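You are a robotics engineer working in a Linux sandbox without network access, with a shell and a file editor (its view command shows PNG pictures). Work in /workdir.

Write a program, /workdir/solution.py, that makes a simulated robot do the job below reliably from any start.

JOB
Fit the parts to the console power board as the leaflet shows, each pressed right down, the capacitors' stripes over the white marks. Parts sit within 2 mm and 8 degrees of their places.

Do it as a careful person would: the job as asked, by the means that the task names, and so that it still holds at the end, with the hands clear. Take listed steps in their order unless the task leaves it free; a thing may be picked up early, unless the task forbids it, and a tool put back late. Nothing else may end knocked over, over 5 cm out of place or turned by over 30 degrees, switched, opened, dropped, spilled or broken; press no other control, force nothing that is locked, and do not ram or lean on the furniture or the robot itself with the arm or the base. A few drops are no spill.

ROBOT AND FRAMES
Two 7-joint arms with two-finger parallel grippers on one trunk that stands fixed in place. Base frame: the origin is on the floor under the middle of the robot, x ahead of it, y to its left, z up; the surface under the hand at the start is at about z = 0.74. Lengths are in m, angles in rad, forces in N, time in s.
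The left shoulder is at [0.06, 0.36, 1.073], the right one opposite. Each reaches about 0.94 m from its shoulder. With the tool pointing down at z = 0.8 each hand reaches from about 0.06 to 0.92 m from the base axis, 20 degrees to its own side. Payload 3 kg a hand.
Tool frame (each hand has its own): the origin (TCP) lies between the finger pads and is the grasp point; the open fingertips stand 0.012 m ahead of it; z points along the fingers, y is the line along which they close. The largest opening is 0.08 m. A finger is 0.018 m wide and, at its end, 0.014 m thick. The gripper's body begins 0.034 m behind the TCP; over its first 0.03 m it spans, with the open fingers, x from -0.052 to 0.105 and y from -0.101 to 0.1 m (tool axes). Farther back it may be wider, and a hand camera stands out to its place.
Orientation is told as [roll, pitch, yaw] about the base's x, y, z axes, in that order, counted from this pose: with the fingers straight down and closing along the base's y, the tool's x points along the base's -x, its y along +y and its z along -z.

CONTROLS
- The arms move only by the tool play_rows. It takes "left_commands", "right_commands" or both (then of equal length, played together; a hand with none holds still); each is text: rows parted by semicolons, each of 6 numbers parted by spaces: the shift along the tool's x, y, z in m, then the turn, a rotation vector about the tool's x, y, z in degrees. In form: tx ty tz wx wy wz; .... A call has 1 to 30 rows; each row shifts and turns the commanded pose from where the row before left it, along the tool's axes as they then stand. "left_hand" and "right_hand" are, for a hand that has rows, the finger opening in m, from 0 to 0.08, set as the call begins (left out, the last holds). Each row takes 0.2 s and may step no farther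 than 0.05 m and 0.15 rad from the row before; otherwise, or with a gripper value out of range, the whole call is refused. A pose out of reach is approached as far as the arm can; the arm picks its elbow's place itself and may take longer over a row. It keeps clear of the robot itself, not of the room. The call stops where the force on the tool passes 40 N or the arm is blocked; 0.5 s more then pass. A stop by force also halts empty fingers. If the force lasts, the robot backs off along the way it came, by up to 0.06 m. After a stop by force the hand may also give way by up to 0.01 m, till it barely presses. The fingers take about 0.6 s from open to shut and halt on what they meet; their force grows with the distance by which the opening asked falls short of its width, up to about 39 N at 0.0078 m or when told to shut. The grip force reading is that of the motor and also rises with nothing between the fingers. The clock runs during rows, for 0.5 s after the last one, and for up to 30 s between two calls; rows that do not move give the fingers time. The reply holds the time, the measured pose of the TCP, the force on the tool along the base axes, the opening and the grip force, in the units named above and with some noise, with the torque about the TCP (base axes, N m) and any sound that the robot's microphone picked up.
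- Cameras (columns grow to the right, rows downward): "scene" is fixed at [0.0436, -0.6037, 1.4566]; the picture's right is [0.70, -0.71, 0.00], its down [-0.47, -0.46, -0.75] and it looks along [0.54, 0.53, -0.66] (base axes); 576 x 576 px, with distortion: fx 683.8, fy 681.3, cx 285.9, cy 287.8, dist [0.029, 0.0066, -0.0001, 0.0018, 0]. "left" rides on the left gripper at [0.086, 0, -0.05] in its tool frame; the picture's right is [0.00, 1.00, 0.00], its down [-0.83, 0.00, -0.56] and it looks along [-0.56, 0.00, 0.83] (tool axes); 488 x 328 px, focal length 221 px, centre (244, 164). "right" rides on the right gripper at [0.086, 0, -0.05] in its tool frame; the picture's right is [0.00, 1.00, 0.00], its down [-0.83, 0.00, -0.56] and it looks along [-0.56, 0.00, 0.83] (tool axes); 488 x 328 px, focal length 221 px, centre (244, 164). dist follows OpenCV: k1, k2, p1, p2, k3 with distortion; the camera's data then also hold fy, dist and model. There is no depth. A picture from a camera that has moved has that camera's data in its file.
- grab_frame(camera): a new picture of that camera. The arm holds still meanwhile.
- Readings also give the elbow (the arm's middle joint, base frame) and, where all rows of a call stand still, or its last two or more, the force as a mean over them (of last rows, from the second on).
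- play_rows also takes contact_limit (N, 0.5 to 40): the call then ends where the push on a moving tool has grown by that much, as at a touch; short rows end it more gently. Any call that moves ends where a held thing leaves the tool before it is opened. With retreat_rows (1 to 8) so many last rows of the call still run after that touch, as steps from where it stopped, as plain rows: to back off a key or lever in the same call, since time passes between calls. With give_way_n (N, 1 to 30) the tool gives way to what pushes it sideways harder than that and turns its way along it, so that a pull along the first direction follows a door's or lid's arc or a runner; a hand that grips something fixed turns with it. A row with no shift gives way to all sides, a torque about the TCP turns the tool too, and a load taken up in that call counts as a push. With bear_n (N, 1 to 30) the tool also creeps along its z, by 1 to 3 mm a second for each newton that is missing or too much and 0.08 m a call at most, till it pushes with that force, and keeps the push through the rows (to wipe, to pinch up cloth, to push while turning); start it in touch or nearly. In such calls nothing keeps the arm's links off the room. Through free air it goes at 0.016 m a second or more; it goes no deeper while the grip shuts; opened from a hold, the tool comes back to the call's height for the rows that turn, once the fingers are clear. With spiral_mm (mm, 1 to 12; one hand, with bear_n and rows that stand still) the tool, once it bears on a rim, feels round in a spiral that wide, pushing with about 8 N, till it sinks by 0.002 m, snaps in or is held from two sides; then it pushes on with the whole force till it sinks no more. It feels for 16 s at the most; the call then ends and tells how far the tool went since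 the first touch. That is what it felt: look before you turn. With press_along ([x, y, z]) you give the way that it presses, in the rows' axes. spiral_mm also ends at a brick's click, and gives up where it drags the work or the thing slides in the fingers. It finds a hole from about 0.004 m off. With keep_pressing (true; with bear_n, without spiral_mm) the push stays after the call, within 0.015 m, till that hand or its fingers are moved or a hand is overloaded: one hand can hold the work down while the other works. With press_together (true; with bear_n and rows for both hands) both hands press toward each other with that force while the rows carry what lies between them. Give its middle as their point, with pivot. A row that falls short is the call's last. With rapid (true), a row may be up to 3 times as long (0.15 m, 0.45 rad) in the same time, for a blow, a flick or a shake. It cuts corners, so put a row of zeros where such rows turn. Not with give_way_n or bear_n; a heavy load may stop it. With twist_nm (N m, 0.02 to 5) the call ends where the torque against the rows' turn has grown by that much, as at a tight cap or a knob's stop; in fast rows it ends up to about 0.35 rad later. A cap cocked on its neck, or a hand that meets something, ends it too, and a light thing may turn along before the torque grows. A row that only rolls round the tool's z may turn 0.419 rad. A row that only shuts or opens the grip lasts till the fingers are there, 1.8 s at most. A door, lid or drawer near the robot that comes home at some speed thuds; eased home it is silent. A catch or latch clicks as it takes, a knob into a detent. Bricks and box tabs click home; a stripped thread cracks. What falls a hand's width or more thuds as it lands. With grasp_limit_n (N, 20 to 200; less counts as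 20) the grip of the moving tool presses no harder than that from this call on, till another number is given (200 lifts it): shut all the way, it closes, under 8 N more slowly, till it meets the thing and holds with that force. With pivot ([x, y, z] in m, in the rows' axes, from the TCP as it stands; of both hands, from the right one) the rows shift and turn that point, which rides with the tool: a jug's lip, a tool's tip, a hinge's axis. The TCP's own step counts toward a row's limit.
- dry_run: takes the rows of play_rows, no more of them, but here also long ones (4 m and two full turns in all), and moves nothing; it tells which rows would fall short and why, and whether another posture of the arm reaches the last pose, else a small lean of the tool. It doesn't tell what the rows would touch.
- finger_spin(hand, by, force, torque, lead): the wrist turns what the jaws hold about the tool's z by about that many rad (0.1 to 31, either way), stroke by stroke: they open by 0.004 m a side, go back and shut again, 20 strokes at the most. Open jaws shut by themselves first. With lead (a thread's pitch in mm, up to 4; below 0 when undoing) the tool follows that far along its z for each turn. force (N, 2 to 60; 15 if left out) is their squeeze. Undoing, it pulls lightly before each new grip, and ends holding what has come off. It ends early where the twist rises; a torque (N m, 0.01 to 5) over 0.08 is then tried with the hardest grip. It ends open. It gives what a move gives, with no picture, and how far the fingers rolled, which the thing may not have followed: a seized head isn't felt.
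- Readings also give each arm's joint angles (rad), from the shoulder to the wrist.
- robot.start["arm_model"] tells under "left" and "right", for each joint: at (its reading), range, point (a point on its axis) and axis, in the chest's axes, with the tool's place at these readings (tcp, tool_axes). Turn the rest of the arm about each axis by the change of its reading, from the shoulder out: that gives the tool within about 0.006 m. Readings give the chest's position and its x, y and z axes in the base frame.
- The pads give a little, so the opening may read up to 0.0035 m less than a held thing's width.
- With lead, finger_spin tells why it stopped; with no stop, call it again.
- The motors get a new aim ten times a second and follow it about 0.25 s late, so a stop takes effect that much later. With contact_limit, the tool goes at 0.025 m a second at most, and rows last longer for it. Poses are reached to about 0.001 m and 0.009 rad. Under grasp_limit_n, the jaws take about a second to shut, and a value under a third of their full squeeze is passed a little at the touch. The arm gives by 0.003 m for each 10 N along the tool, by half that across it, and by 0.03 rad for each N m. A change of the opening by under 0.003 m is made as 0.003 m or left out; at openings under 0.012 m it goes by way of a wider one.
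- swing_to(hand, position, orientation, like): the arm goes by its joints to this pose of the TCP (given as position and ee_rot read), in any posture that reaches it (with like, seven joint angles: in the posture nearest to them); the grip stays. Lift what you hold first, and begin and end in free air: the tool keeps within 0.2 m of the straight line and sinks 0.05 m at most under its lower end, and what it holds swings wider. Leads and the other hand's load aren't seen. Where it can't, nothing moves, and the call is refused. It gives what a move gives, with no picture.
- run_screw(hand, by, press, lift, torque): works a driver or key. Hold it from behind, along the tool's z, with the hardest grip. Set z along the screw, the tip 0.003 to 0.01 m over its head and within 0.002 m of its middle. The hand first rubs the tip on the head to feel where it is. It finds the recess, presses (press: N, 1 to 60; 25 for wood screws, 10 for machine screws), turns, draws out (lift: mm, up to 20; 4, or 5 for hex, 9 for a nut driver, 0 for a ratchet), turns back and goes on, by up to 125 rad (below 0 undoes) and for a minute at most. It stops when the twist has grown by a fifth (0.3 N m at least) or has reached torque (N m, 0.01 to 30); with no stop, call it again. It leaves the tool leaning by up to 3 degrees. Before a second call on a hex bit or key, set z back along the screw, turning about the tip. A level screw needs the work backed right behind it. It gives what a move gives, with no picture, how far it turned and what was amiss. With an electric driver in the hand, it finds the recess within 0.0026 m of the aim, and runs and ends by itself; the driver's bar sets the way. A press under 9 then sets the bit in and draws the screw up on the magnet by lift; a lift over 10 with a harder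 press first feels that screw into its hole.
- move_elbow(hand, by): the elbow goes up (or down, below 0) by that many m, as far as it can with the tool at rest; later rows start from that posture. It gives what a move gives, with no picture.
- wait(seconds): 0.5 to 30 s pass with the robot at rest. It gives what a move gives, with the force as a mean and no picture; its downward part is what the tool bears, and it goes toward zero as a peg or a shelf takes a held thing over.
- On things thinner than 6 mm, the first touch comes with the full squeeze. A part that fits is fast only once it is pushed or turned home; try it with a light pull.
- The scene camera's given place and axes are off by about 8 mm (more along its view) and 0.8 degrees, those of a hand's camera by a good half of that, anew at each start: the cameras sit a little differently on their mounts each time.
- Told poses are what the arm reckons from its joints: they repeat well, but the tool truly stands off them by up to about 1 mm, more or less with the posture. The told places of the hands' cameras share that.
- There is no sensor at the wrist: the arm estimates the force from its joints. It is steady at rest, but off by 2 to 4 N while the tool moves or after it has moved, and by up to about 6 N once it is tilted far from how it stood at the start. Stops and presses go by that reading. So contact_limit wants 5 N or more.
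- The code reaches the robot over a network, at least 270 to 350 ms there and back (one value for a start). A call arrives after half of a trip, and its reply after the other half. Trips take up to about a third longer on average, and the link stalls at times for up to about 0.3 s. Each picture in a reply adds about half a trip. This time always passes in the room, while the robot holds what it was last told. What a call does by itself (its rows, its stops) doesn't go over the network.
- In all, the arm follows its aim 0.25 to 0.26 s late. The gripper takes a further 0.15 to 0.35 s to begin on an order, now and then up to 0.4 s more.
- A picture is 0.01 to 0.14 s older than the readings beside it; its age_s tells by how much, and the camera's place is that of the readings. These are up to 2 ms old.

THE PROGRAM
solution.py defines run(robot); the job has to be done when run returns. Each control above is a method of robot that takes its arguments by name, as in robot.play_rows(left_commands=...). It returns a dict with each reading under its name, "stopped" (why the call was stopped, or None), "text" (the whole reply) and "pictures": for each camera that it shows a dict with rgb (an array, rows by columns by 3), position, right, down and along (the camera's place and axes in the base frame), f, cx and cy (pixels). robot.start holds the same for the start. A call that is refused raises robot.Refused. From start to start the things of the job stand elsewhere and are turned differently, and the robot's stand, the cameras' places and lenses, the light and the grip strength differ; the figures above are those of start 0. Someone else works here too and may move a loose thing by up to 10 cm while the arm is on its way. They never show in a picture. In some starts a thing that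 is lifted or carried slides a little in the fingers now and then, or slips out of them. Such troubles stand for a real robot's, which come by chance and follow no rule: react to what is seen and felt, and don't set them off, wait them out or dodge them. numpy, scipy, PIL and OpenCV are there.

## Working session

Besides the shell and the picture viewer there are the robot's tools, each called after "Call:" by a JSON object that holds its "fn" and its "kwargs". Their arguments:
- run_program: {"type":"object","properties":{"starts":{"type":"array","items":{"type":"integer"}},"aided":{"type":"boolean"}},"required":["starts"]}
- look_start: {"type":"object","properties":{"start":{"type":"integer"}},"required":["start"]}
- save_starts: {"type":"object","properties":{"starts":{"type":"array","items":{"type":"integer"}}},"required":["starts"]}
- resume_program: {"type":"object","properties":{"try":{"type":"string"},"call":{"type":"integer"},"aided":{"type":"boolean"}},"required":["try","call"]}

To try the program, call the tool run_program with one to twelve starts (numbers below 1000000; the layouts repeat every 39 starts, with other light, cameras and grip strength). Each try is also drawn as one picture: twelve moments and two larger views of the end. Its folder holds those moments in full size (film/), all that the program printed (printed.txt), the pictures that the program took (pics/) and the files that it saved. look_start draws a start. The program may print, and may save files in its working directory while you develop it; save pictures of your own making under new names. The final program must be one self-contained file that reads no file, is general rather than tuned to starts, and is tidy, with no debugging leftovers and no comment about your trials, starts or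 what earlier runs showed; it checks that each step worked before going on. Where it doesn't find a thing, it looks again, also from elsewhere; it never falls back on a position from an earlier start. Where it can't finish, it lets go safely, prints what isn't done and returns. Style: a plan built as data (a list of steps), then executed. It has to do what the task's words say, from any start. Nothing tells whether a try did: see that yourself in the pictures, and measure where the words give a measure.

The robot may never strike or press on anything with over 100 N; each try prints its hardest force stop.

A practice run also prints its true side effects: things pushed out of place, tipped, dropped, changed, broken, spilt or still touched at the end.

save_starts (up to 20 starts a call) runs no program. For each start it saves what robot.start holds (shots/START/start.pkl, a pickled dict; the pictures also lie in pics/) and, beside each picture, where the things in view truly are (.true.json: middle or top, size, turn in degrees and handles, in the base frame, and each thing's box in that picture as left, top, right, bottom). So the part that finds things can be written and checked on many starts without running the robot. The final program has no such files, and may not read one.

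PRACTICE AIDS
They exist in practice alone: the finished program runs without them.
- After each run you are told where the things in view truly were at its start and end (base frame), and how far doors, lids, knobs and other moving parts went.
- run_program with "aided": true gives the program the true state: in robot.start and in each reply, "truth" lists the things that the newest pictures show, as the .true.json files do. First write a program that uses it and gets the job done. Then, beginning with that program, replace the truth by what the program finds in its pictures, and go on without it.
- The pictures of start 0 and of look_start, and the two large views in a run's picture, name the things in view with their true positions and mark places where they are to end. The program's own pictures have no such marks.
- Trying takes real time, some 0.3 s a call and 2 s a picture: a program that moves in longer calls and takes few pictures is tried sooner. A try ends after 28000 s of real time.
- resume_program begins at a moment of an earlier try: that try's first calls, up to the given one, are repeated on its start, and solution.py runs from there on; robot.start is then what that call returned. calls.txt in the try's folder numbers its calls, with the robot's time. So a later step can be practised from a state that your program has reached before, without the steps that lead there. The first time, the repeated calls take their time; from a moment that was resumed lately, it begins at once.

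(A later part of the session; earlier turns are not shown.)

```bash
cd /workdir && cat src/50_search.py src/60_solids.py src/65_arms.py
```

```text
# ------------------------------------------------------------------ searching for loose parts

CELL = 1.5 * MM
LAYER = 3 * MM
DIRECTIONS = 6
NAMES = list(MATERIALS)


def resting_turns(kind):
    """The orientations, up to a turn about the vertical, in which a part can rest."""
    on_side = [frame(X, Z), frame(X, -Z), frame(X, Y), frame(X, -Y)]
    if kind.either_way:
        on_side = on_side[::2]
    if min(kind.size) < 0.5 * max(kind.size) and not kind.round:
        on_side = [R for R in on_side if abs(R[2, np.argmin(kind.size)]) > 0.5]
    return on_side + [np.eye(3), turn(X, 180)]


class Template:
    """A resting part seen from above: points with their materials, and points on its edges."""

    def __init__(self, kind, rotation):
        corners = kind.shape.corners @ rotation.T
        low, high = corners.min(0), corners.max(0)
        self.rest = pose(-np.r_[(low + high)[:2] / 2, low[2]], rotation)
        self.yaws = np.arange(0, 180 if kind.either_way and abs(rotation[2, 2]) > 0.5 else 360, 12)
        fine, half = 3, 20
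        above = pose((0, 0, 2.0), np.diag([1.0, -1, -1]))
        lens = np.array([2.0 / CELL, half, half])
        labels, nearness = draw(kind.shape, inverse(above) @ self.rest, lens, (0, 0, 2 * half, 2 * half), fine)
        channel = np.array([-1] + [NAMES.index(name) for name in kind.shape.materials])[labels]
        height = np.clip(2.0 - 1 / np.maximum(nearness, 1e-6), 0, high[2] - low[2]).astype(np.float32)
        if kind.round and abs(rotation[2, 2]) < 0.5:
            height = np.minimum(height, 0.75 * height.max())
        rows, columns = np.indices(labels.shape)
        plane = np.dstack([(columns + 0.5) / fine - 0.5 - half, half + 0.5 - (rows + 0.5) / fine]) * CELL

        pins = channel == NAMES.index("pin")
        inside = (channel >= 0) & (((rows % 6 == 1) & (columns % 6 == 1)) | (pins & (rows % 3 == 1) & (columns % 3 == 1)))
        self.areas = np.column_stack([plane[inside], height[inside]])
        self.channels = channel[inside]
        self.area_weights = np.where(pins[inside], 4.5, 9.0).astype(np.float32)

        relief = blurred(np.dstack([channel == c for c in np.unique(channel)] + [height / (5 * MM)]).astype(np.float32), 1)
        gx, gy = cv2.Sobel(relief, -1, 1, 0), -cv2.Sobel(relief, -1, 0, 1)
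        strength = np.sum(gx ** 2 + gy ** 2, -1)
        free = strength > 6
        chosen = []
        for row, column in sorted(zip(*np.nonzero(free)), key=lambda at: -strength[at]):
            if free[row, column]:
                chosen.append((row, column))
                free[max(row - 3, 0):row + 4, max(column - 3, 0):column + 4] = False
        chosen = tuple(np.transpose(chosen[::2]))
        self.edges = np.column_stack([plane[chosen], cv2.dilate(height, np.ones((5, 5), np.uint8))[chosen]])
        self.normals = 0.5 * np.degrees(np.arctan2(2 * np.sum(gx * gy, -1), np.sum(gx ** 2 - gy ** 2, -1)))[chosen]
        self.total = self.area_weights.sum() + EDGE_WEIGHT * len(self.edges)


EDGE_WEIGHT = 14.0
SHADES = 40


@cache
def templates(name):
    return [Template(KINDS[name], rotation) for rotation in resting_turns(KINDS[name])]


@cache
def material_table():
    """For every colour: how much better each material explains it than the mat or the table does."""
    levels = (np.arange(SHADES, dtype=np.float32) + 0.5) ** 1.5 * (2.2 / SHADES ** 1.5)
    seen = np.stack(np.meshgrid(levels, levels, levels, indexing="ij"), -1).reshape(-1, 3)
    costs = np.column_stack([mismatch(seen * 1.6, nearest_shade(seen, name, 0.02) * 1.6) for name in NAMES])
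    ground = costs[:, :2].min(1, keepdims=True)
    return np.column_stack([ground - costs, ground]).astype(np.float32)


def material_scores(image, on_pad):
    """The table's rows for each pixel; black counts as ground where a pad is expected."""
    bins = np.minimum(SHADES * (np.maximum(image, 0) / 2.2) ** (1 / 1.5), SHADES - 1).astype(np.int32)
    scores = material_table()[(bins[..., 0] * SHADES + bins[..., 1]) * SHADES + bins[..., 2]]
    return scores - (on_pad * np.maximum(scores[..., NAMES.index("black")], 0))[..., None]


def edge_scores(image):
    """How clearly an edge of each direction runs through each pixel."""
    image = np.log(image + 0.15)
    gx, gy = cv2.Sobel(image, -1, 1, 0, scale=0.25), cv2.Sobel(image, -1, 0, 1, scale=0.25)
    xx, xy, yy = (np.sum(a * b, -1, keepdims=True) for a, b in ((gx, gx), (gx, gy), (gy, gy)))
    twice = np.radians(np.arange(DIRECTIONS, dtype=np.float32) * 360 / DIRECTIONS)
    return np.maximum((xx - yy) * np.cos(twice) + 2 * xy * np.sin(twice), -0.3 * (xx + yy)) / (xx + yy + 0.06) - 0.2


def evidence(views, centre, half, floor, layers):
    """Material and edge scores on level planes round a point, averaged over the views that see it."""
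    count = 2 * half + 1
    total = np.zeros((layers, count, count, len(NAMES) + 1 + DIRECTIONS), np.float32)
    weight = np.zeros((layers, count, count, 1), np.float32)
    across = np.arange(-half, half + 1) * CELL
    grid = np.stack(np.meshgrid(floor + np.arange(layers) * LAYER, centre[1] + across, centre[0] + across, indexing="ij")[::-1], -1)
    for view in views:
        on_pad = view.ground == GROUNDS.index("pad")
        image = np.dstack([blurred(view.colours, 0.7), view.hidden + 1, on_pad]).astype(np.float32)
        flat = np.vstack([view.flat(image, pose((0, 0, floor + layer * LAYER)), centre, (half * CELL,) * 2, CELL)
                          for layer in range(layers)])
        depths = ((grid - view.camera[:3, 3]) @ view.camera[:3, 2]).reshape(flat.shape[:2])
        seen = (flat[..., 3] > 0.99) & ((flat[..., 3] - 1) * depths < 1)
        seen = cv2.erode(seen.astype(np.uint8), np.ones((3, 3), np.uint8))
        scores = np.dstack([material_scores(flat[..., :3], flat[..., 4]), edge_scores(flat[..., :3])])
        total += (scores * seen[..., None]).reshape(total.shape)
        weight += seen.reshape(weight.shape)
    return total / np.maximum(weight, 1)


def propose(names, views, centre, reach, levels):
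    """Rough resting poses for kinds of parts near a point, best first: (score, name, pose).

    `levels` are the heights of what a part may rest on there."""
    radius = int(np.ceil(reach / CELL))
    half = radius + 18
    floor = min(levels)
    layers = int((max(levels) - floor + 45 * MM) / LAYER) + 1
    volume = evidence(views, centre, half, floor, layers)
    strides = np.array(volume.strides[:3])[::-1] // volume.itemsize
    steps = np.array([(i, j) for i in range(-radius, radius + 1) for j in range(-radius, radius + 1)])
    bases = (steps + half) @ strides[:2]
    values = volume.ravel()
    found = []
    for name, level in itertools.product(names, levels):
        for template in templates(name):
            points = np.vstack([template.areas, template.edges])
            weights = np.r_[template.area_weights, np.full(len(template.edges), EDGE_WEIGHT, np.float32)]
            spins = np.array([turn(Z, yaw) for yaw in template.yaws])
            cells = np.round((points @ spins.transpose(0, 2, 1) + (0, 0, level - floor)) / (CELL, CELL, LAYER))
            bins = np.round((template.normals + template.yaws[:, None]) * DIRECTIONS / 180) % DIRECTIONS
            channels = np.hstack([np.tile(template.channels, (len(spins), 1)), len(NAMES) + 1 + bins])
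            offsets = (cells @ strides + channels).astype(np.int32)
            sparse = np.flatnonzero(np.all((steps + radius) % 2 == 0, axis=1))
            scores = values[bases[sparse, None, None] + offsets] @ weights
            for _ in range(2):
                step, spin = np.unravel_index(np.argmax(scores), scores.shape)
                scores[:, (spin + np.arange(-3, 4)) % len(spins)] = -np.inf
                near = np.flatnonzero(np.abs(steps - steps[sparse[step]]).max(1) <= 1)
                close = (spin + np.arange(-1, 2)) % len(spins)
                exact = values[bases[near, None, None] + offsets[close]] @ weights
                step, spin = np.unravel_index(np.argmax(exact), exact.shape)
                T = pose((*(centre + steps[near[step]] * CELL), level), spins[close[spin]]) @ template.rest
                found.append((exact.max() / template.total ** 0.4, name, T))
    return sorted(found, key=lambda item: -item[0])


# --------------------------------------------------------------------------------- clearances

FAR = 30 * MM


@dataclass
class Solids:
    """Boxes, and cylinders about their own z axis, for checking clearances."""
    centres: np.ndarray
    axes: np.ndarray
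    halves: np.ndarray
    round: np.ndarray

    def __add__(self, other):
        return Solids(*(np.concatenate(pair) for pair in zip(vars(self).values(), vars(other).values())))

    def __getitem__(self, index):
        return Solids(*(column[index] for column in vars(self).values()))

    def at(self, poses):
        """The solids at one pose, or at each of several."""
        poses = np.reshape(poses, (-1, 1, 4, 4))
        centres = (poses[..., :3, :3] @ self.centres[..., None])[..., 0] + poses[..., :3, 3]
        return Solids(centres.reshape(-1, 3), (poses[..., :3, :3] @ self.axes).reshape(-1, 3, 3),
                      np.tile(self.halves, (len(poses), 1)), np.tile(self.round, len(poses)))

    def reach(self, directions):
        """How far each solid reaches from its centre along each of its directions."""
        spans = np.abs(directions @ self.axes) * self.halves[:, None]
        return np.where(self.round[:, None], np.hypot(spans[..., 0], spans[..., 1]) + spans[..., 2], spans.sum(-1))


def solid(x, y, z, round=False):
    """One solid from its extents in mm; a side given as one number reaches that far both ways."""
    ends = np.array([(-side, side) if np.isscalar(side) else side for side in (x, y, z)]) * MM
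    return Solids(ends.mean(1)[None], np.eye(3)[None], np.diff(ends).T / 2, np.array([round]))


NOTHING = solid(0, 0, 0)[:0]


def gaps(moving, poses, fixed, far=FAR):
    """For each pose of the moving solids, a lower bound of their distance to the fixed ones, `far` at most."""
    placed = moving.at(poses)
    if not len(placed.round):
        return np.zeros(0)
    spans = placed.reach(np.eye(3))
    low, high = (placed.centres - spans).min(0) - far, (placed.centres + spans).max(0) + far
    fixed = fixed[np.all(np.abs(fixed.centres - (low + high) / 2) < fixed.reach(np.eye(3)) + (high - low) / 2, 1)]
    result = np.full(len(placed.round), far)
    apart = np.abs(placed.centres[:, None] - fixed.centres)
    apart -= spans[:, None] + fixed.reach(np.eye(3))
    first, second = np.nonzero(apart.max(-1) < far)
    for start in range(0, len(first), 4000):
        a, b = placed[first[start:start + 4000]], fixed[second[start:start + 4000]]
        offset = (b.centres - a.centres)[:, None]
        own, other = a.axes.transpose(0, 2, 1), b.axes.transpose(0, 2, 1)
        radial = [offset - np.sum(offset * axes[:, 2:], -1, keepdims=True) * axes[:, 2:] for axes in (own, other)]
        directions = np.concatenate([own, other, *radial, np.cross(own[:, :, None], other[:, None]).reshape(-1, 9, 3)], 1)
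        length = np.linalg.norm(directions, axis=-1)
        spaces = np.abs(np.sum(directions * offset, -1)) - a.reach(directions) - b.reach(directions)
        spaces = np.where(length > 1e-4, spaces / np.maximum(length, 1e-4), -1)
        np.minimum.at(result, first[start:start + 4000], spaces.max(1))
    return result.reshape(-1, len(moving.round)).min(1)


HAND_BODY = (solid(21, 101, (-97, -34)) + solid((-52, -22), 15, (-80, -45))
             + solid((72, 106), 15, (-78, -47)) + solid((20, 75), 15, (-88, -58))
             + solid(45, 45, (-230, -97), round=True) + solid(88, 88, (-140, -108), round=True))


@cache
def finger_solids(opening, narrowest=None, spare=0.0):
    """The room that the fingers take at one opening, or on their way to a narrower one; `spare` widens them."""
    outer, inner = opening / MM / 2, (opening if narrowest is None else narrowest) / MM / 2
    fingers = NOTHING
    for side in (1, -1):
        for half, start, end, z in ((8.8, 0, 14.4, (-6, 12)), (9.5, 0, 20.3, (-16, -6)), (10.5, 6, 26, (-34, -16))):
            fingers += solid(half + spare / MM, sorted((side * (inner + start), side * (outer + end))), z)
    return fingers


@cache
def part_solids(name, with_pins=True):
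    kind = KINDS[name]
    body = solid(kind.size[0] / 2, kind.size[1] / 2, (0, kind.size[2]), kind.round)
    (x0, y0), (x1, y1) = np.min(kind.pins, 0) - 0.8, np.max(kind.pins, 0) + 0.8
    return body + solid((x0, x1), (y0, y1), (-PIN_LENGTH, 0)) if with_pins else body

# --------------------------------------------------------------------------------------- arms

OPEN = 0.08
CAMERA_PLACE = np.array([0.086, 0.0, -0.05])
CAMERA_AXIS = np.array([-0.5625, 0.0, 0.8268])


class Trouble(Exception):
    """A step did not go as planned."""


class Chain:
    """The joints of one arm, to tell beforehand what it can reach."""

    def __init__(self, model, chest):
        self.zero = np.array(model["at"])
        self.low, self.high = np.transpose(model["range"])
        self.low[3] = 0.5
        self.points = apply(chest, model["point"])
        self.axes = np.array(model["axis"]) @ chest[:3, :3].T
        self.axes /= np.linalg.norm(self.axes, axis=1, keepdims=True)
        self.home = chest @ pose(model["tcp"], frame(model["tool_axes"][2], model["tool_axes"][0]))

    def forward(self, joints):
        """The tool's pose and its Jacobian."""
        R, shift = np.eye(3), np.zeros(3)
        axes, points = np.empty((2, 7, 3))
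        for i, angle in enumerate(joints - self.zero):
            axes[i], points[i] = R @ self.axes[i], R @ self.points[i] + shift
            R = R @ cv2.Rodrigues(self.axes[i] * angle)[0]
            shift = points[i] - R @ self.points[i]
        T = pose(shift, R) @ self.home
        return T, np.vstack([np.cross(axes, T[:3, 3] - points).T, axes.T])

    def follow(self, joints, path):
        """The joint angles at the end of a path of poses, or None if the arm cannot follow it."""
        for goal in path:
            for _ in range(8):
                T, J = self.forward(joints)
                error = np.r_[goal[:3, 3] - T[:3, 3], cv2.Rodrigues(goal[:3, :3] @ T[:3, :3].T)[0].ravel()]
                if np.linalg.norm(error) < 4e-3:
                    break
                ease = np.clip(np.minimum(joints - self.low, self.high - joints) / 0.4, 0.15, 1)
                pull = -0.15 * joints * (np.arange(7) == 2)
                step = pull + ease * (J.T @ np.linalg.solve((J * ease) @ J.T + 2e-4 * np.eye(6), error - J @ pull))
                joints = np.clip(joints + step / max(1, np.abs(step).max() / 0.5), self.low + 0.06, self.high - 0.06)
            else:
                return None
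        return joints

    def strain(self, joints):
        """From 0 in an easy posture to about 1 at the end of a joint's range."""
        return np.sum(np.clip(1 - np.minimum(joints - self.low, self.high - joints) / 0.55, 0, 1) ** 2)


def yaw_and_lean(T):
    """A tool's orientation as a turn about the vertical (degrees) and a lean (rotation vector)."""
    axis = np.cross(-Z, T[:3, 2])
    lean = axis * np.arctan2(np.linalg.norm(axis), -T[2, 2]) / max(np.linalg.norm(axis), 1e-9)
    level = cv2.Rodrigues(-lean)[0] @ T[:3, :3] @ FINGERS_DOWN
    return np.degrees(np.arctan2(level[1, 0], level[0, 0])), lean


def nearest_turn(angle, near):
    return near + (angle - near + 180) % 360 - 180


def straight(start, goal, stride=0.035, twist=7.0):
    """Poses along the straight way to a goal, the start left out."""
    count = int(max(1, np.ceil(distance(start, goal) / stride), np.ceil(angle_between(start, goal) / twist)))
    return [between(start, goal, (i + 1) / count) for i in range(count)]


class Arm:
    """One arm: its newest readings, its aim, its camera's calibration and what it holds."""

    def __init__(self, hand, start):
        self.hand = hand
        self.side = SIDE[hand]
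        self.chain = Chain(start["arm_model"][hand], pose(start["chest position"], np.transpose(start["chest axes"])))
        self.park = pose((0.44, 0.48 * self.side, 1.02), pointing())
        self.mount = np.eye(4)
        self.card = None
        self.load = None
        self.read(start)
        self.aim = self.tool
        self.rest = self.chain.follow(self.joints, straight(self.tool, self.park))

    def read(self, reply):
        rotation = Rotation.from_euler("xyz", reply[f"{self.hand}_ee_rot"]).as_matrix() @ FINGERS_DOWN
        self.tool = pose(reply[f"{self.hand}_position"], rotation)
        self.joints = np.array(reply[f"{self.hand}_joint angles"])
        self.opening = reply[f"{self.hand}_opening"]
        self.force = np.array(reply[f"{self.hand}_contact_force"])

    def solids(self):
        """The hand with its load, in the tool frame."""
        hand = HAND_BODY + finger_solids(self.opening)
        return hand + part_solids(self.load.name).at(self.load.pose) if self.load else hand

    def bearing(self, T):
        x, y, _ = T[:3, 3] - self.chain.points[0]
        return np.degrees(np.arctan2(y, x))

    def sweep(self, start, wrist, goal, stride=0.035, twist=7.0):
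        """Poses from a start, with that angle of the last joint, to a goal, turning as the wrist allows."""
        (yaw0, lean0), (yaw1, lean1) = yaw_and_lean(start), yaw_and_lean(goal)
        middle = (self.chain.low[6] + self.chain.high[6]) / 2
        yaw0 = nearest_turn(yaw0, self.bearing(start) + self.side * np.degrees(wrist))
        yaw1 = nearest_turn(yaw1, self.bearing(goal) + self.side * np.degrees(middle))
        turning = np.hypot(yaw1 - yaw0, np.degrees(np.linalg.norm(lean1 - lean0)))
        count = int(max(1, np.ceil(distance(start, goal) / stride), np.ceil(turning / twist)))
        return [pose(start[:3, 3] + share * (goal[:3, 3] - start[:3, 3]),
                     cv2.Rodrigues(lean0 + share * (lean1 - lean0))[0] @ pointing(yaw0 + share * (yaw1 - yaw0)))
                for share in np.arange(1, count + 1) / count]

    def strain_at(self, goal):
        """How awkward a pose is for this arm; infinite if it is out of reach."""
        joints = self.rest.copy()
        joints[0] -= self.side * np.radians(self.bearing(goal) - self.bearing(self.park))
        joints = self.chain.follow(joints, self.sweep(self.chain.forward(joints)[0], joints[6], goal, 0.12, 25))
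        return np.inf if joints is None else self.chain.strain(joints)


class Rig:
    """The robot: moves along lists of poses, works the fingers and takes pictures."""

    def __init__(self, robot):
        self.robot = robot
        self.arms = {hand: Arm(hand, robot.start) for hand in HANDS}

    def other(self, arm):
        return self.arms[OTHER[arm.hand]]

    def take(self, reply):
        for arm in self.arms.values():
            arm.read(reply)
            if distance(arm.tool, arm.aim) > 6 * MM or angle_between(arm.tool, arm.aim) > 2.5:
                arm.aim = arm.tool
        return reply

    def play(self, arm, path, opening=None, **options):
        """Send the tool through the poses, one row each, and return the last reply."""
        if opening is not None:
            options[f"{arm.hand}_hand"] = float(np.clip(opening, 0, OPEN))
        for first in range(0, len(path), 30):
            rows = []
            for goal in path[first:first + 30]:
                step = to_vector(inverse(arm.aim) @ goal)
                rows.append(" ".join(f"{value:.6f}" for value in (*step[:3], *np.degrees(step[3:]))))
                arm.aim = goal
            try:
                reply = self.take(self.robot.play_rows(**{f"{arm.hand}_commands": "; ".join(rows)}, **options))
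            except self.robot.Refused as refusal:
                arm.aim = arm.tool
                raise Trouble(f"the robot refused a move: {refusal}") from refusal
            if reply["stopped"] or "bear_n" in options or arm.aim is arm.tool:
                arm.aim = arm.tool
                break
        return reply

    def move(self, arm, path, opening=None, **options):
        """Follow a path through free air and make sure that the tool got to its end."""
        reply = self.play(arm, [*path, path[-1]], opening, **options)
        if reply["stopped"]:
            raise Trouble(f"the {arm.hand} arm was stopped: {reply['stopped']}")
        if distance(arm.tool, path[-1]) > 6 * MM or angle_between(arm.tool, path[-1]) > 2.5:
            raise Trouble(f"the {arm.hand} arm fell short of its goal")

    def slide(self, arm, goal, stride=0.01, **options):
        self.move(arm, straight(arm.aim, goal, stride), **options)

    def grip(self, arm, opening):
        """Set the fingers and wait until they are there."""
        self.play(arm, [arm.aim] * 5, opening)

    def look(self, arm):
        picture = self.robot.grab_frame(camera=arm.hand)["pictures"][arm.hand]
        told = pose(picture["position"], frame(picture["along"], picture["right"]))
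        view = View(arm.hand, picture["rgb"], np.array([picture["f"], picture["cx"], picture["cy"]]),
                    told, told @ arm.mount, arm.tool, arm.opening)
        view.hidden = finger_nearness(view, view.tool, view.opening)
        if arm.card is not None:
            view.colours = balanced(view.rgb, arm.card, True)
        return view


def viewpoint(target, away, rotation):
    """The tool pose, so turned, at which its camera looks straight at a point from that far away."""
    return pose(target - rotation @ (CAMERA_PLACE + away * CAMERA_AXIS), rotation)
```

```bash
cd /workdir && cat src/70_bench.py src/75_grasps.py
```

```text
# ---------------------------------------------------------------------------------- the bench

PAD_BOXES = [((x - width / 2, x + width / 2), (y - depth / 2, y + depth / 2), (0, 9)) for (x, y), (width, depth) in PADS]
MAT_BOX, TICKET_BOX = (330, 150, (-8, 0)), ((-319, -241), (140, 151), (0, 47))
TRAY_SOLIDS = sum((solid(*sides) for sides in PAD_BOXES + [MAT_BOX, TICKET_BOX]), solid(900, (-178, 600), (-40, -8)))
TRAY_SHAPE = Shape([face for sides in PAD_BOXES for face in box(*sides, "pad")] + box(*MAT_BOX, "mat")
                   + box(*TICKET_BOX, "other") + box((-462, 500), (-173, 330), (-9, -8), "table"))
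BOARD_SOLIDS = solid(119, 69, (-18, 1))
BOARD_SHAPE = Shape(box(112, 63, (-1, 0), "board") + box(121, 71, (-18, -8), "other") + box(116, 66, (-8, -1), "other"))
LEAFLET_LEAN = pose(rotation=turn(X, -20))
LEAFLET_SOLIDS = solid(210, (0, 6), (0, 282)).at(LEAFLET_LEAN) + solid(210, (0, 193), (0, 8))
LEAFLET_SHAPE = Shape(prism(0, [(-3, 0), (195, 0), (96, 268)], -212, 212, "other"))


@dataclass(eq=False)
class Part:
    """A part: its kind, and its pose in the frame of the base or of the tool that holds it."""
    name: str
    pose: np.ndarray
    gain: float = 0.0
    share: float = 0.0

    @property
    def middle(self):
        return apply(self.pose, KINDS[self.name].middle)

    @property
    def credible(self):
        return self.gain > 15 and self.share > 0.45 * KINDS[self.name].distinct


def fitted_part(name, T, views, **options):
    """The part at the pose near T that fits the pictures best."""
    T, scores = fit_shape(KINDS[name].shape, T, views, **options)
    gain, cover = scores.sum(0)
    return Part(name, T, gain / max(1, np.count_nonzero(scores[:, 1])), gain / max(cover, 1.0))


def align(guess, inner, outer, views, images, reach):
    """The pose on the table at which the images are highest at `inner` points and lowest at `outer` ones."""
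    for step, count, twist in ((6 * MM, round(reach / (6 * MM)), 2.0), (2 * MM, 3, 0.8), (0.7 * MM, 2, 0.25)):
        shifts = np.arange(-count, count + 1) * step
        poses = guess @ np.array([pose((x, y, 0), turn(Z, yaw)) for yaw in np.arange(-2, 3) * twist
                                  for x in shifts for y in shifts])
        sides = [points @ poses[:, :3, :3].transpose(0, 2, 1) + poses[:, None, :3, 3] for points in (inner, outer)]
        scores = np.zeros(len(poses))
        for view, image in zip(views, images):
            (high, seen), (low, also_seen) = (view.sample(image, points) for points in sides)
            scores += np.sum(np.tanh(high - low) * (seen & also_seen), 1)
        guess = poses[np.argmax(scores)]
    return guess


class Bench:
    """What is known of the things on the table."""

    def __init__(self, board):
        self.board = board
        self.tray = board @ pose((0, -40 * MM, -BOARD_HEIGHT))
        self.leaflet = board @ pose((0, 118.5 * MM, -BOARD_HEIGHT - MAT_THICKNESS))
        self.leaflet_found = False
        self.loose = []
        self.fitted = []

    def seat(self, place):
        """The pose of the part that belongs on a footprint."""
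        return self.board @ pose((*np.array(PLACES[place][1]) * MM, 0))

    def fixtures(self):
        shifts = [0.0] if self.leaflet_found else [-0.12, 0.12]
        solids = (TRAY_SOLIDS.at(self.tray) + BOARD_SOLIDS.at(self.board)
                  + LEAFLET_SOLIDS.at([self.leaflet @ pose(shift * X) for shift in shifts]))
        for place in self.fitted:
            solids += part_solids(PLACES[place][0], False).at(self.seat(place))
        return solids

    def obstacles(self, but=None):
        return sum((part_solids(part.name).at(part.pose) for part in self.loose if part is not but), self.fixtures())

    def locate_tray(self, views):
        """The tray, by its dark pads on the green mat."""
        sides = np.array([(1, 0), (-1, 0), (0, 1), (0, -1)])
        inner, outer = (np.array([[*np.add(middle, side * (np.array(size) / 2 + margin)), height]
                                  for middle, size in PADS for side in sides]) * MM
                        for margin, height in ((-2, 9), (2, 0)))
        images = [-2.5 * blurred(view.colours[..., 1], 1.2) for view in views]
        self.tray = align(self.tray, inner, outer, views, images, 0.05)

    def locate_leaflet(self, views):
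        """The leaflet, by its white margin."""
        inner, outer = (apply(LEAFLET_LEAN, np.array(
            [(side * (210 + margin), 0, height) for side in (-1, 1) for height in range(10, 150, 12)]
            + [(along, 0, 2 - margin) for along in range(-200, 201, 25)]) * MM) for margin in (-4, 4))
        images = [6 * np.log(blurred(view.rgb[..., 0] + np.float32(20), 0.8)) for view in views]
        self.leaflet = align(self.leaflet, inner, outer, views, images, 0.11)
        self.leaflet_found = True

    def backdrop(self, view):
        """Note in a view what it shows where no loose part lies, and what may hide one."""
        things = [(TRAY_SHAPE, self.tray), (BOARD_SHAPE, self.board), (LEAFLET_SHAPE, self.leaflet)]
        things += [(KINDS[PLACES[place][0]].shape, self.seat(place)) for place in self.fitted]
        window = (0, 0, *view.rgb.shape[1::-1])
        ground, nearest = np.zeros(view.rgb.shape[:2], np.uint8), np.zeros(view.rgb.shape[:2], np.float32)
        for shape, T in things:
            labels, nearness = draw(shape, inverse(view.camera) @ T, view.lens, window)
            codes = np.array([0] + [GROUNDS.index(name if name in GROUNDS else "other") for name in shape.materials], np.uint8)
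            ground, nearest = np.where(nearness > nearest, codes[labels], ground), np.maximum(nearness, nearest)
        flat = np.isin(ground, [GROUNDS.index(name) for name in ("table", "mat", "board")])
        view.hidden = np.maximum(view.hidden, np.where(flat, 0, nearest / (1 + 4 * MM * nearest)))
        view.ground = ground.copy()
        for name, width in (("other", 7), ("pad", 3)):
            code = GROUNDS.index(name)
            view.ground[cv2.dilate((ground == code).astype(np.uint8), np.ones((width, width), np.uint8)) > 0] = code
        return view

    def levels(self, point):
        """The heights of what a part may rest on at a point."""
        x, y, _ = apply(inverse(self.tray), point)
        inside_mat = min(TRAY_HALF - np.abs([x, y]))
        inside_board = min(BOARD_HALF - np.abs(apply(inverse(self.board), point)[:2]))
        on_pad = any(np.all(np.abs((x, y) - np.array(middle) * MM) < (np.array(size) / 2 + 6) * MM) for middle, size in PADS)
        choices = ((-MAT_THICKNESS, inside_mat < 8 * MM), (0.0, inside_mat > -12 * MM and inside_board < 8 * MM),
                   (PAD_HEIGHT, on_pad), (BOARD_HEIGHT, inside_board > -8 * MM))
        return [self.tray[2, 3] + height for height, possible in choices if possible]

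    def oddities(self, views, centre, half):
        """Points of the table at which the views show something that is not accounted for."""
        step, heights = 2 * MM, (2 * MM, 9 * MM, 16 * MM)
        plain = [GROUNDS.index(name) for name in ("table", "mat", "pad")]
        total = 0
        for view in views:
            smooth = blurred(view.colours, 0.7)
            odd = material_scores(smooth, view.ground == GROUNDS.index("pad"))[..., -1]
            ripple = blurred(np.abs(smooth[..., 1] - blurred(smooth[..., 1], 3)), 1.5)
            bare = cv2.erode((view.ground == GROUNDS.index("table")).astype(np.uint8), np.ones((9, 9), np.uint8))
            odd = np.maximum(odd, bare * np.minimum(4 * ripple, 0.6))
            for part in self.loose:
                labels = draw(KINDS[part.name].shape, inverse(view.camera) @ part.pose, view.lens, (0, 0, *odd.shape[::-1]))[0]
                odd[cv2.dilate(labels, np.ones((7, 7), np.uint8)) > 0] = 0
            usable = np.isin(view.ground, plain) & (view.hidden * (view.camera[2, 3] - self.tray[2, 3] - 0.03) < 1)
            image = np.dstack([odd * usable, usable]).astype(np.float32)
            total += np.array([view.flat(image, self.tray @ pose(height * Z), centre, half, step) for height in heights])
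        level = np.max([blurred(layer[..., 0] / np.maximum(layer[..., 1], 0.9), 2) for layer in total], 0)
        rows, columns = np.nonzero((level == cv2.dilate(level, np.ones((13, 13), np.uint8))) & (level > 0.2))
        order = np.argsort(-level[rows, columns])
        spots = np.column_stack([columns, rows])[order] * step + centre - half
        return apply(self.tray, np.column_stack([spots, np.full(len(spots), 8 * MM)]))

    @staticmethod
    def best_views(views, point, count=4):
        """The nearest views that show a point and the space round it."""
        around = point + 12 * MM * np.array([X, Y, -X, -Y]) + 4 * MM * Z
        good = [view for view in views if view.sample(view.ground, around)[1].sum() >= 3]
        return sorted(good, key=lambda view: np.sum((view.camera[:3, 3] - point) ** 2) / (view.camera[2, 3] - point[2]))[:count]

    def identify(self, names, views, point, reach, thorough=False):
        """The kind and pose of part that explains the views round a point best."""
        proposals = propose(names, views, point[:2], reach, self.levels(point))
        kinds = list(dict.fromkeys(name for _, name, _ in proposals))[:4]
        tries = [item for rank, kind in enumerate(kinds)
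                 for item in [item for item in proposals if item[1] == kind][:(3, 2, 2, 1)[rank]]]
        rough = sorted((fitted_part(name, T, views, stages=(1.5, 1.5, 1, 0.5, 0)) for _, name, T in tries),
                       key=lambda part: -part.gain)
        return max((self.refine(part, views, thorough) for part in rough[:2]), key=lambda part: part.gain)

    @staticmethod
    def refine(part, views, thorough):
        """Fit a part closely; if `thorough`, also turned in the ways that look nearly alike."""
        kind = KINDS[part.name]
        best = fitted_part(part.name, part.pose, views, stages=(1, 0.5, 0, 0, 0))
        if thorough:
            angles = range(45, 360, 45) if kind.round else () if kind.either_way else (180,)
            turns = [turn(Z, angle) for angle in angles] + [turn(X, 180), turn(Y, 180)]
            about = [best.pose @ pose(kind.middle) @ pose(rotation=R) @ pose(-kind.middle) for R in turns]
            rivals = [fitted_part(part.name, T, views, stages=(1, 0.5, 0)) for T in about]
            rival = max(rivals, key=lambda other: other.gain)
            rival = fitted_part(part.name, rival.pose, views, stages=(0.5, 0, 0, 0))
            best = max(best, rival, key=lambda other: other.gain)
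        return best

    def can_rest(self, part):
        """Whether a part lies on the fixed things, neither deep inside them nor in the air."""
        fixed = self.fixtures()
        return (gaps(part_solids(part.name, False), part.pose, fixed)[0] > -5 * MM
                and gaps(part_solids(part.name), part.pose, fixed)[0] < 6 * MM)

    def clashes(self, part):
        """The loose parts that would share their room with this one."""
        body = part_solids(part.name, False)
        return [other for other in self.loose
                if gaps(body, part.pose, part_solids(other.name, False).at(other.pose))[0] < -4 * MM]

    def discover(self, views, centre, half):
        """Add the parts that the views show in a region of the tray's frame and that are not yet known."""
        for spot in self.oddities(views, np.asarray(centre), np.asarray(half)):
            near = self.best_views(views, spot)
            if not near or any(np.linalg.norm((part.middle - spot)[:2]) < 16 * MM for part in self.loose):
                continue
            part = self.identify(self.wanted(), near, spot, 12 * MM)
            trace("  spot", spot * 1e3, len(near), part.name, part.middle * 1e3, round(part.gain), round(part.share, 2))  # DBG
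            rivals = self.clashes(part)
            if part.credible and self.can_rest(part) and all(part.gain > rival.gain for rival in rivals):
                self.loose = [other for other in self.loose if other not in rivals] + [part]

    def review(self, views, target):
        """Check the parts round a target against new, close views; return the target as it now lies, or None."""
        point = target.middle
        self.loose = [part for part in self.loose if part is not target]
        for part in list(self.loose):
            near = self.best_views(views, part.middle)
            if near and np.linalg.norm(part.middle - point) < 0.08:
                fresh = fitted_part(part.name, part.pose, near, stages=(1, 0.5, 0) if len(near) > 1 else ())
                self.loose.remove(part)
                self.loose += [fresh] if fresh.credible else []
        near, found = self.best_views(views, point), None
        if len(near) > 1:
            kept = fitted_part(target.name, target.pose, near)
            found = max(kept, self.identify(self.wanted(), near, point, 7 * MM), key=lambda part: part.gain)
            found = self.refine(found, near, True)
            trace("  review", target.name, "->", found.name, found.middle * 1e3, found.pose[2, :3], round(kept.gain), round(found.gain), round(found.share, 2))  # DBG
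        if found and found.credible and self.can_rest(found):
            self.loose = [part for part in self.loose if part not in self.clashes(found)] + [found]
        self.discover(views, apply(inverse(self.tray), point)[:2], (0.06, 0.06))
        return found if found in self.loose and found.name == target.name else None

    def wanted(self):
        """The kinds of the parts that are not yet fitted."""
        return list(dict.fromkeys(kind for place, (kind, _) in PLACES.items() if place not in self.fitted))

# ---------------------------------------------------------------------------- choosing grasps

TIP = 12 * MM
NARROWEST = 13 * MM                         # the gripper takes a detour to any opening below this
PICK_PLAYS = ((7 * MM, 0.0), (5 * MM, 0.15), (3 * MM, 0.5), (2 * MM, 1.2))    # room beside each finger, and its cost
SEAT_PLAYS = ((5 * MM, 0.0), (3.5 * MM, 0.15), (2.2 * MM, 0.5))
SET_DOWN_COST = 6.0


@dataclass(eq=False)
class Grasp:
    """A way to hold a part: the tool's pose in the part's frame."""
    pose: np.ndarray
    width: float
    hold: float                 # from 0 to 1, how much of the pads bears on the part
    cost: float = 0.0
    opening: float = OPEN       # before it is taken, or after it is let go


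class Flat:
    """A pair of opposite sides of a part: a frame midway between them, whose y is the closing direction."""

    def __init__(self, kind, angle):
        if kind.round:
            extents = solid(1, kind.size[0] / 2, (1, kind.size[2]))
        else:
            extents = solid(*kind.flats[round(angle / 90 + 1) % 2]).at(pose(rotation=turn(Z, -angle)))
        self.half = extents.reach(np.eye(3))[0]
        self.frame = pose(rotation=turn(Z, angle)) @ pose(extents.centres[0])
        self.width = round(2 * self.half[1], 4)
        self.centred = 0.0 if kind.round else 0.02 / MM

    def grasps(self, directions, points):
        """Grasps with the fingers at these angles from straight down the part, and these grasp points (x, z)."""
        poses = np.array([pose((x, 0, z), turn(Y, angle) @ FINGERS_DOWN) for angle, (x, z) in zip(directions, points)])
        return [Grasp(self.frame @ T, self.width, hold) for T, hold in zip(poses, self.hold(poses))]

    def hold(self, poses):
        """How well pads at these poses in this frame cover the sides, if they come down a little amiss."""
        steps = (np.arange(12) + 0.5) / 6 - 1
        points = np.array([(x, 0, z) for x in steps * self.half[0] for z in steps * self.half[2]])
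        x, _, z = np.moveaxis((points - poses[:, None, :3, 3]) @ poses[:, :3, :3], -1, 0) / MM
        inside = np.clip(np.minimum(6.5 - np.abs(x), np.minimum(9.5 - z, z + 6)) / 2 + 0.5, 0, 1)
        area = 4 * self.half[0] * self.half[2] / MM ** 2
        return np.minimum(inside.mean(1) * area / min(110, 0.42 * area), 1)


def flats_of(kind):
    return [Flat(kind, angle) for angle in range(0, 360, 15 if kind.round else 90)]


@cache
def top_grasps(name):
    """Grasps from the top of a part, upright or leaning a little."""
    grasps = []
    for flat in flats_of(KINDS[name]):
        for lean in (0, 20, -20):
            back = turn(Y, lean)[[0, 2], 2]
            points = [(0, flat.half[2] - cover * MM + 3 * MM) + 9 * MM * back for cover in np.arange(6, 19.1, 1.5)]
            for grasp in flat.grasps([lean] * len(points), points):
                grasp.cost = 2.5 * (1 - grasp.hold) + 0.05 * abs(lean) + 4 * grasp.pose[2, 3]
                grasps += [grasp] if grasp.hold > 0.3 else []
    return grasps


def table_grasps(part):
    """Grasps that come down on a part as it lies."""
    kind, down = KINDS[part.name], -part.pose[2, :3]
    flats = flats_of(kind)
    if kind.round and abs(down[2]) < 0.9:
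        flats = [Flat(kind, np.degrees(np.arctan2(down[1], down[0])) + half) for half in (0, 180)]
    grasps = []
    for flat in flats:
        x, y, z = down @ flat.frame[:3, :3]
        if abs(y) > 0.5:
            continue
        plumb = np.degrees(np.arctan2(-x, -z))
        square = 90 * round(plumb / 90)
        across, along = (flat.half[[0, 2]] if square % 180 == 0 else flat.half[[2, 0]])
        sideways, back = turn(Y, square)[[0, 2]][:, [0, 2]].T
        offsets = np.arange(-across - 4 * MM, across + 4.1 * MM, 1.5 * MM) if square % 180 else np.arange(-2, 3) * 3 * MM
        if kind.round and square % 180 == 0:
            offsets = [0.0]
        depths = np.array([8, 6, 4.5, 3] if along < 2 * MM else [17, 14, 12, 10.5, 9, 7.5, 6, 4.5, 3.5]) * MM
        depths = depths[depths < max(2 * along, 9 * MM)] - (0 if along < 2 * MM else along)
        for lean in (0, 12, -12, 24, -24, 36, -36):
            if abs(square + lean - plumb) > 40 or (kind.round and square % 180 == 0 and abs(lean) in (12, 36)):
                continue
            shaft = 9 * MM * turn(Y, square + lean)[[0, 2], 2]
            points = [offset * sideways + (3 * MM - depth) * back + shaft for offset in offsets for depth in depths]
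            for grasp, offset in zip(flat.grasps([square + lean] * len(points), points), np.repeat(offsets, len(depths))):
                grasp.cost = (1.2 * (1 - grasp.hold) + 0.012 * abs(lean) + 0.008 * abs(square + lean - plumb) + 2 * abs(y)
                              + (0 if square % 180 else 60 * abs(offset)))
                grasps += [grasp] if grasp.hold > 0.22 else []
    return grasps


def with_room(grasps, part_pose, obstacles, plays):
    """Those grasps for which the hand has room at a pose of the part, each with the opening that there is room for."""
    kept = []
    for width in {grasp.width for grasp in grasps}:
        group = [grasp for grasp in grasps if grasp.width == width]
        poses = part_pose @ np.array([grasp.pose for grasp in group])
        body = gaps(HAND_BODY, poses, obstacles, 10 * MM)
        left = np.flatnonzero(body > 4 * MM)
        for play, cost in plays:
            opening = max(width + 2 * play, NARROWEST)
            fingers = finger_solids(opening, width, max(0.5 * play - 1.5 * MM, 0.0))
            free = gaps(fingers, poses[left], obstacles, 2 * MM) > 1.4 * MM
            kept += [replace(group[i], cost=group[i].cost + cost + 80 * (10 * MM - body[i]), opening=opening) for i in left[free]]
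            left = left[~free]
    return sorted(kept, key=lambda grasp: grasp.cost)


def within_reach(arm, grasps, part_pose):
    """The grasps that an arm can reach, and leave upward, with the strain added to their cost."""
    strains, kept = {}, []
    for grasp in grasps:
        T = part_pose @ grasp.pose
        key = tuple(np.round(T[:3, :3], 2).ravel())
        if key not in strains:
            strains[key] = max(arm.strain_at(shifted(T, lift * Z)) for lift in (-5 * MM, 0.06))
        kept += [replace(grasp, cost=grasp.cost + 1.5 * strains[key])] if np.isfinite(strains[key]) else []
    return sorted(kept, key=lambda grasp: grasp.cost)


def seats(bench, place):
    """The poses in which a part is right on its footprint."""
    halves = (0, 180) if KINDS[PLACES[place][0]].either_way else (0,)
    return [bench.seat(place) @ pose(rotation=turn(Z, half)) for half in halves]


def seatings(bench, arm, place, grasps):
    """The ways in which an arm can set a part on its footprint with these grasps: (grasp, seat), best first."""
    upright = [grasp for grasp in grasps if grasp.pose[2, 2] < -0.87]
    ways = [(grasp, seat) for seat in seats(bench, place)
            for grasp in within_reach(arm, with_room(upright, seat, bench.obstacles(), SEAT_PLAYS), seat)]
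    return sorted(ways, key=lambda way: way[0].cost)


def best_pair(giving, taking):
    """The cheapest grasps of two hands on one part that leave each other room: (cost, giving, taking)."""
    best = (np.inf, None, None)
    for width in {grasp.width for grasp in giving}:
        group = [grasp for grasp in giving if grasp.width == width]
        poses, costs = np.array([grasp.pose for grasp in group]), np.array([grasp.cost for grasp in group])
        fingers = finger_solids(max(width + 7 * MM, NARROWEST), width)
        for second in taking:
            left = np.flatnonzero(costs + second.cost < best[0])
            opening = max(second.width + 8 * MM, NARROWEST)
            other = finger_solids(opening, second.width).at(second.pose)
            left = left[gaps(fingers[[0, 3]], poses[left], other[[0, 3]], 2 * MM) > 1.6 * MM][:25]
            other += HAND_BODY.at(second.pose)
            left = left[gaps(fingers, poses[left], other, 2 * MM) > 1.6 * MM]
            left = left[gaps(HAND_BODY, poses[left], other, 4 * MM) > 3 * MM]
            if len(left):
                best = (costs[left[0]] + second.cost, group[left[0]], replace(second, opening=opening))
    return best


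class Planner:
    """Chooses the hand and the grasp with which to take a part for one footprint."""

    def __init__(self, bench, arms, place):
        self.bench, self.arms, self.place = bench, arms, place
        self.finals = {arm.hand: [grasp for grasp, _ in seatings(bench, arm, place, top_grasps(PLACES[place][0]))]
                       for arm in arms}

    def choose(self, part, only=None):
        """The cheapest way to begin: (cost, arm, grasp); the cost is infinite if the part cannot be taken."""
        roomy = with_room(table_grasps(part), part.pose, self.bench.obstacles(part), PICK_PLAYS)
        options = [(np.inf, None, None)]
        for arm in [only] if only else self.arms:
            grasps = within_reach(arm, roomy, part.pose)
            if not grasps:
                continue
            options.append((SET_DOWN_COST + grasps[0].cost, arm, grasps[0]))
            keen = [replace(grasp, cost=grasp.cost + 1.3 * (1 - grasp.hold) + 2.5 * np.hypot(*grasp.pose[:2, 2]))
                    for grasp in grasps]
            for direct, _ in seatings(self.bench, arm, self.place, keen)[:1]:
                options.append((direct.cost, arm, next(grasp for grasp in grasps if grasp.pose is direct.pose)))
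            cost, giving, _ = best_pair([grasp for grasp in grasps if grasp.pose[2, 2] > -0.5], self.finals[OTHER[arm.hand]])
            options.append((cost, arm, giving))
        return min(options, key=lambda option: option[0])
```

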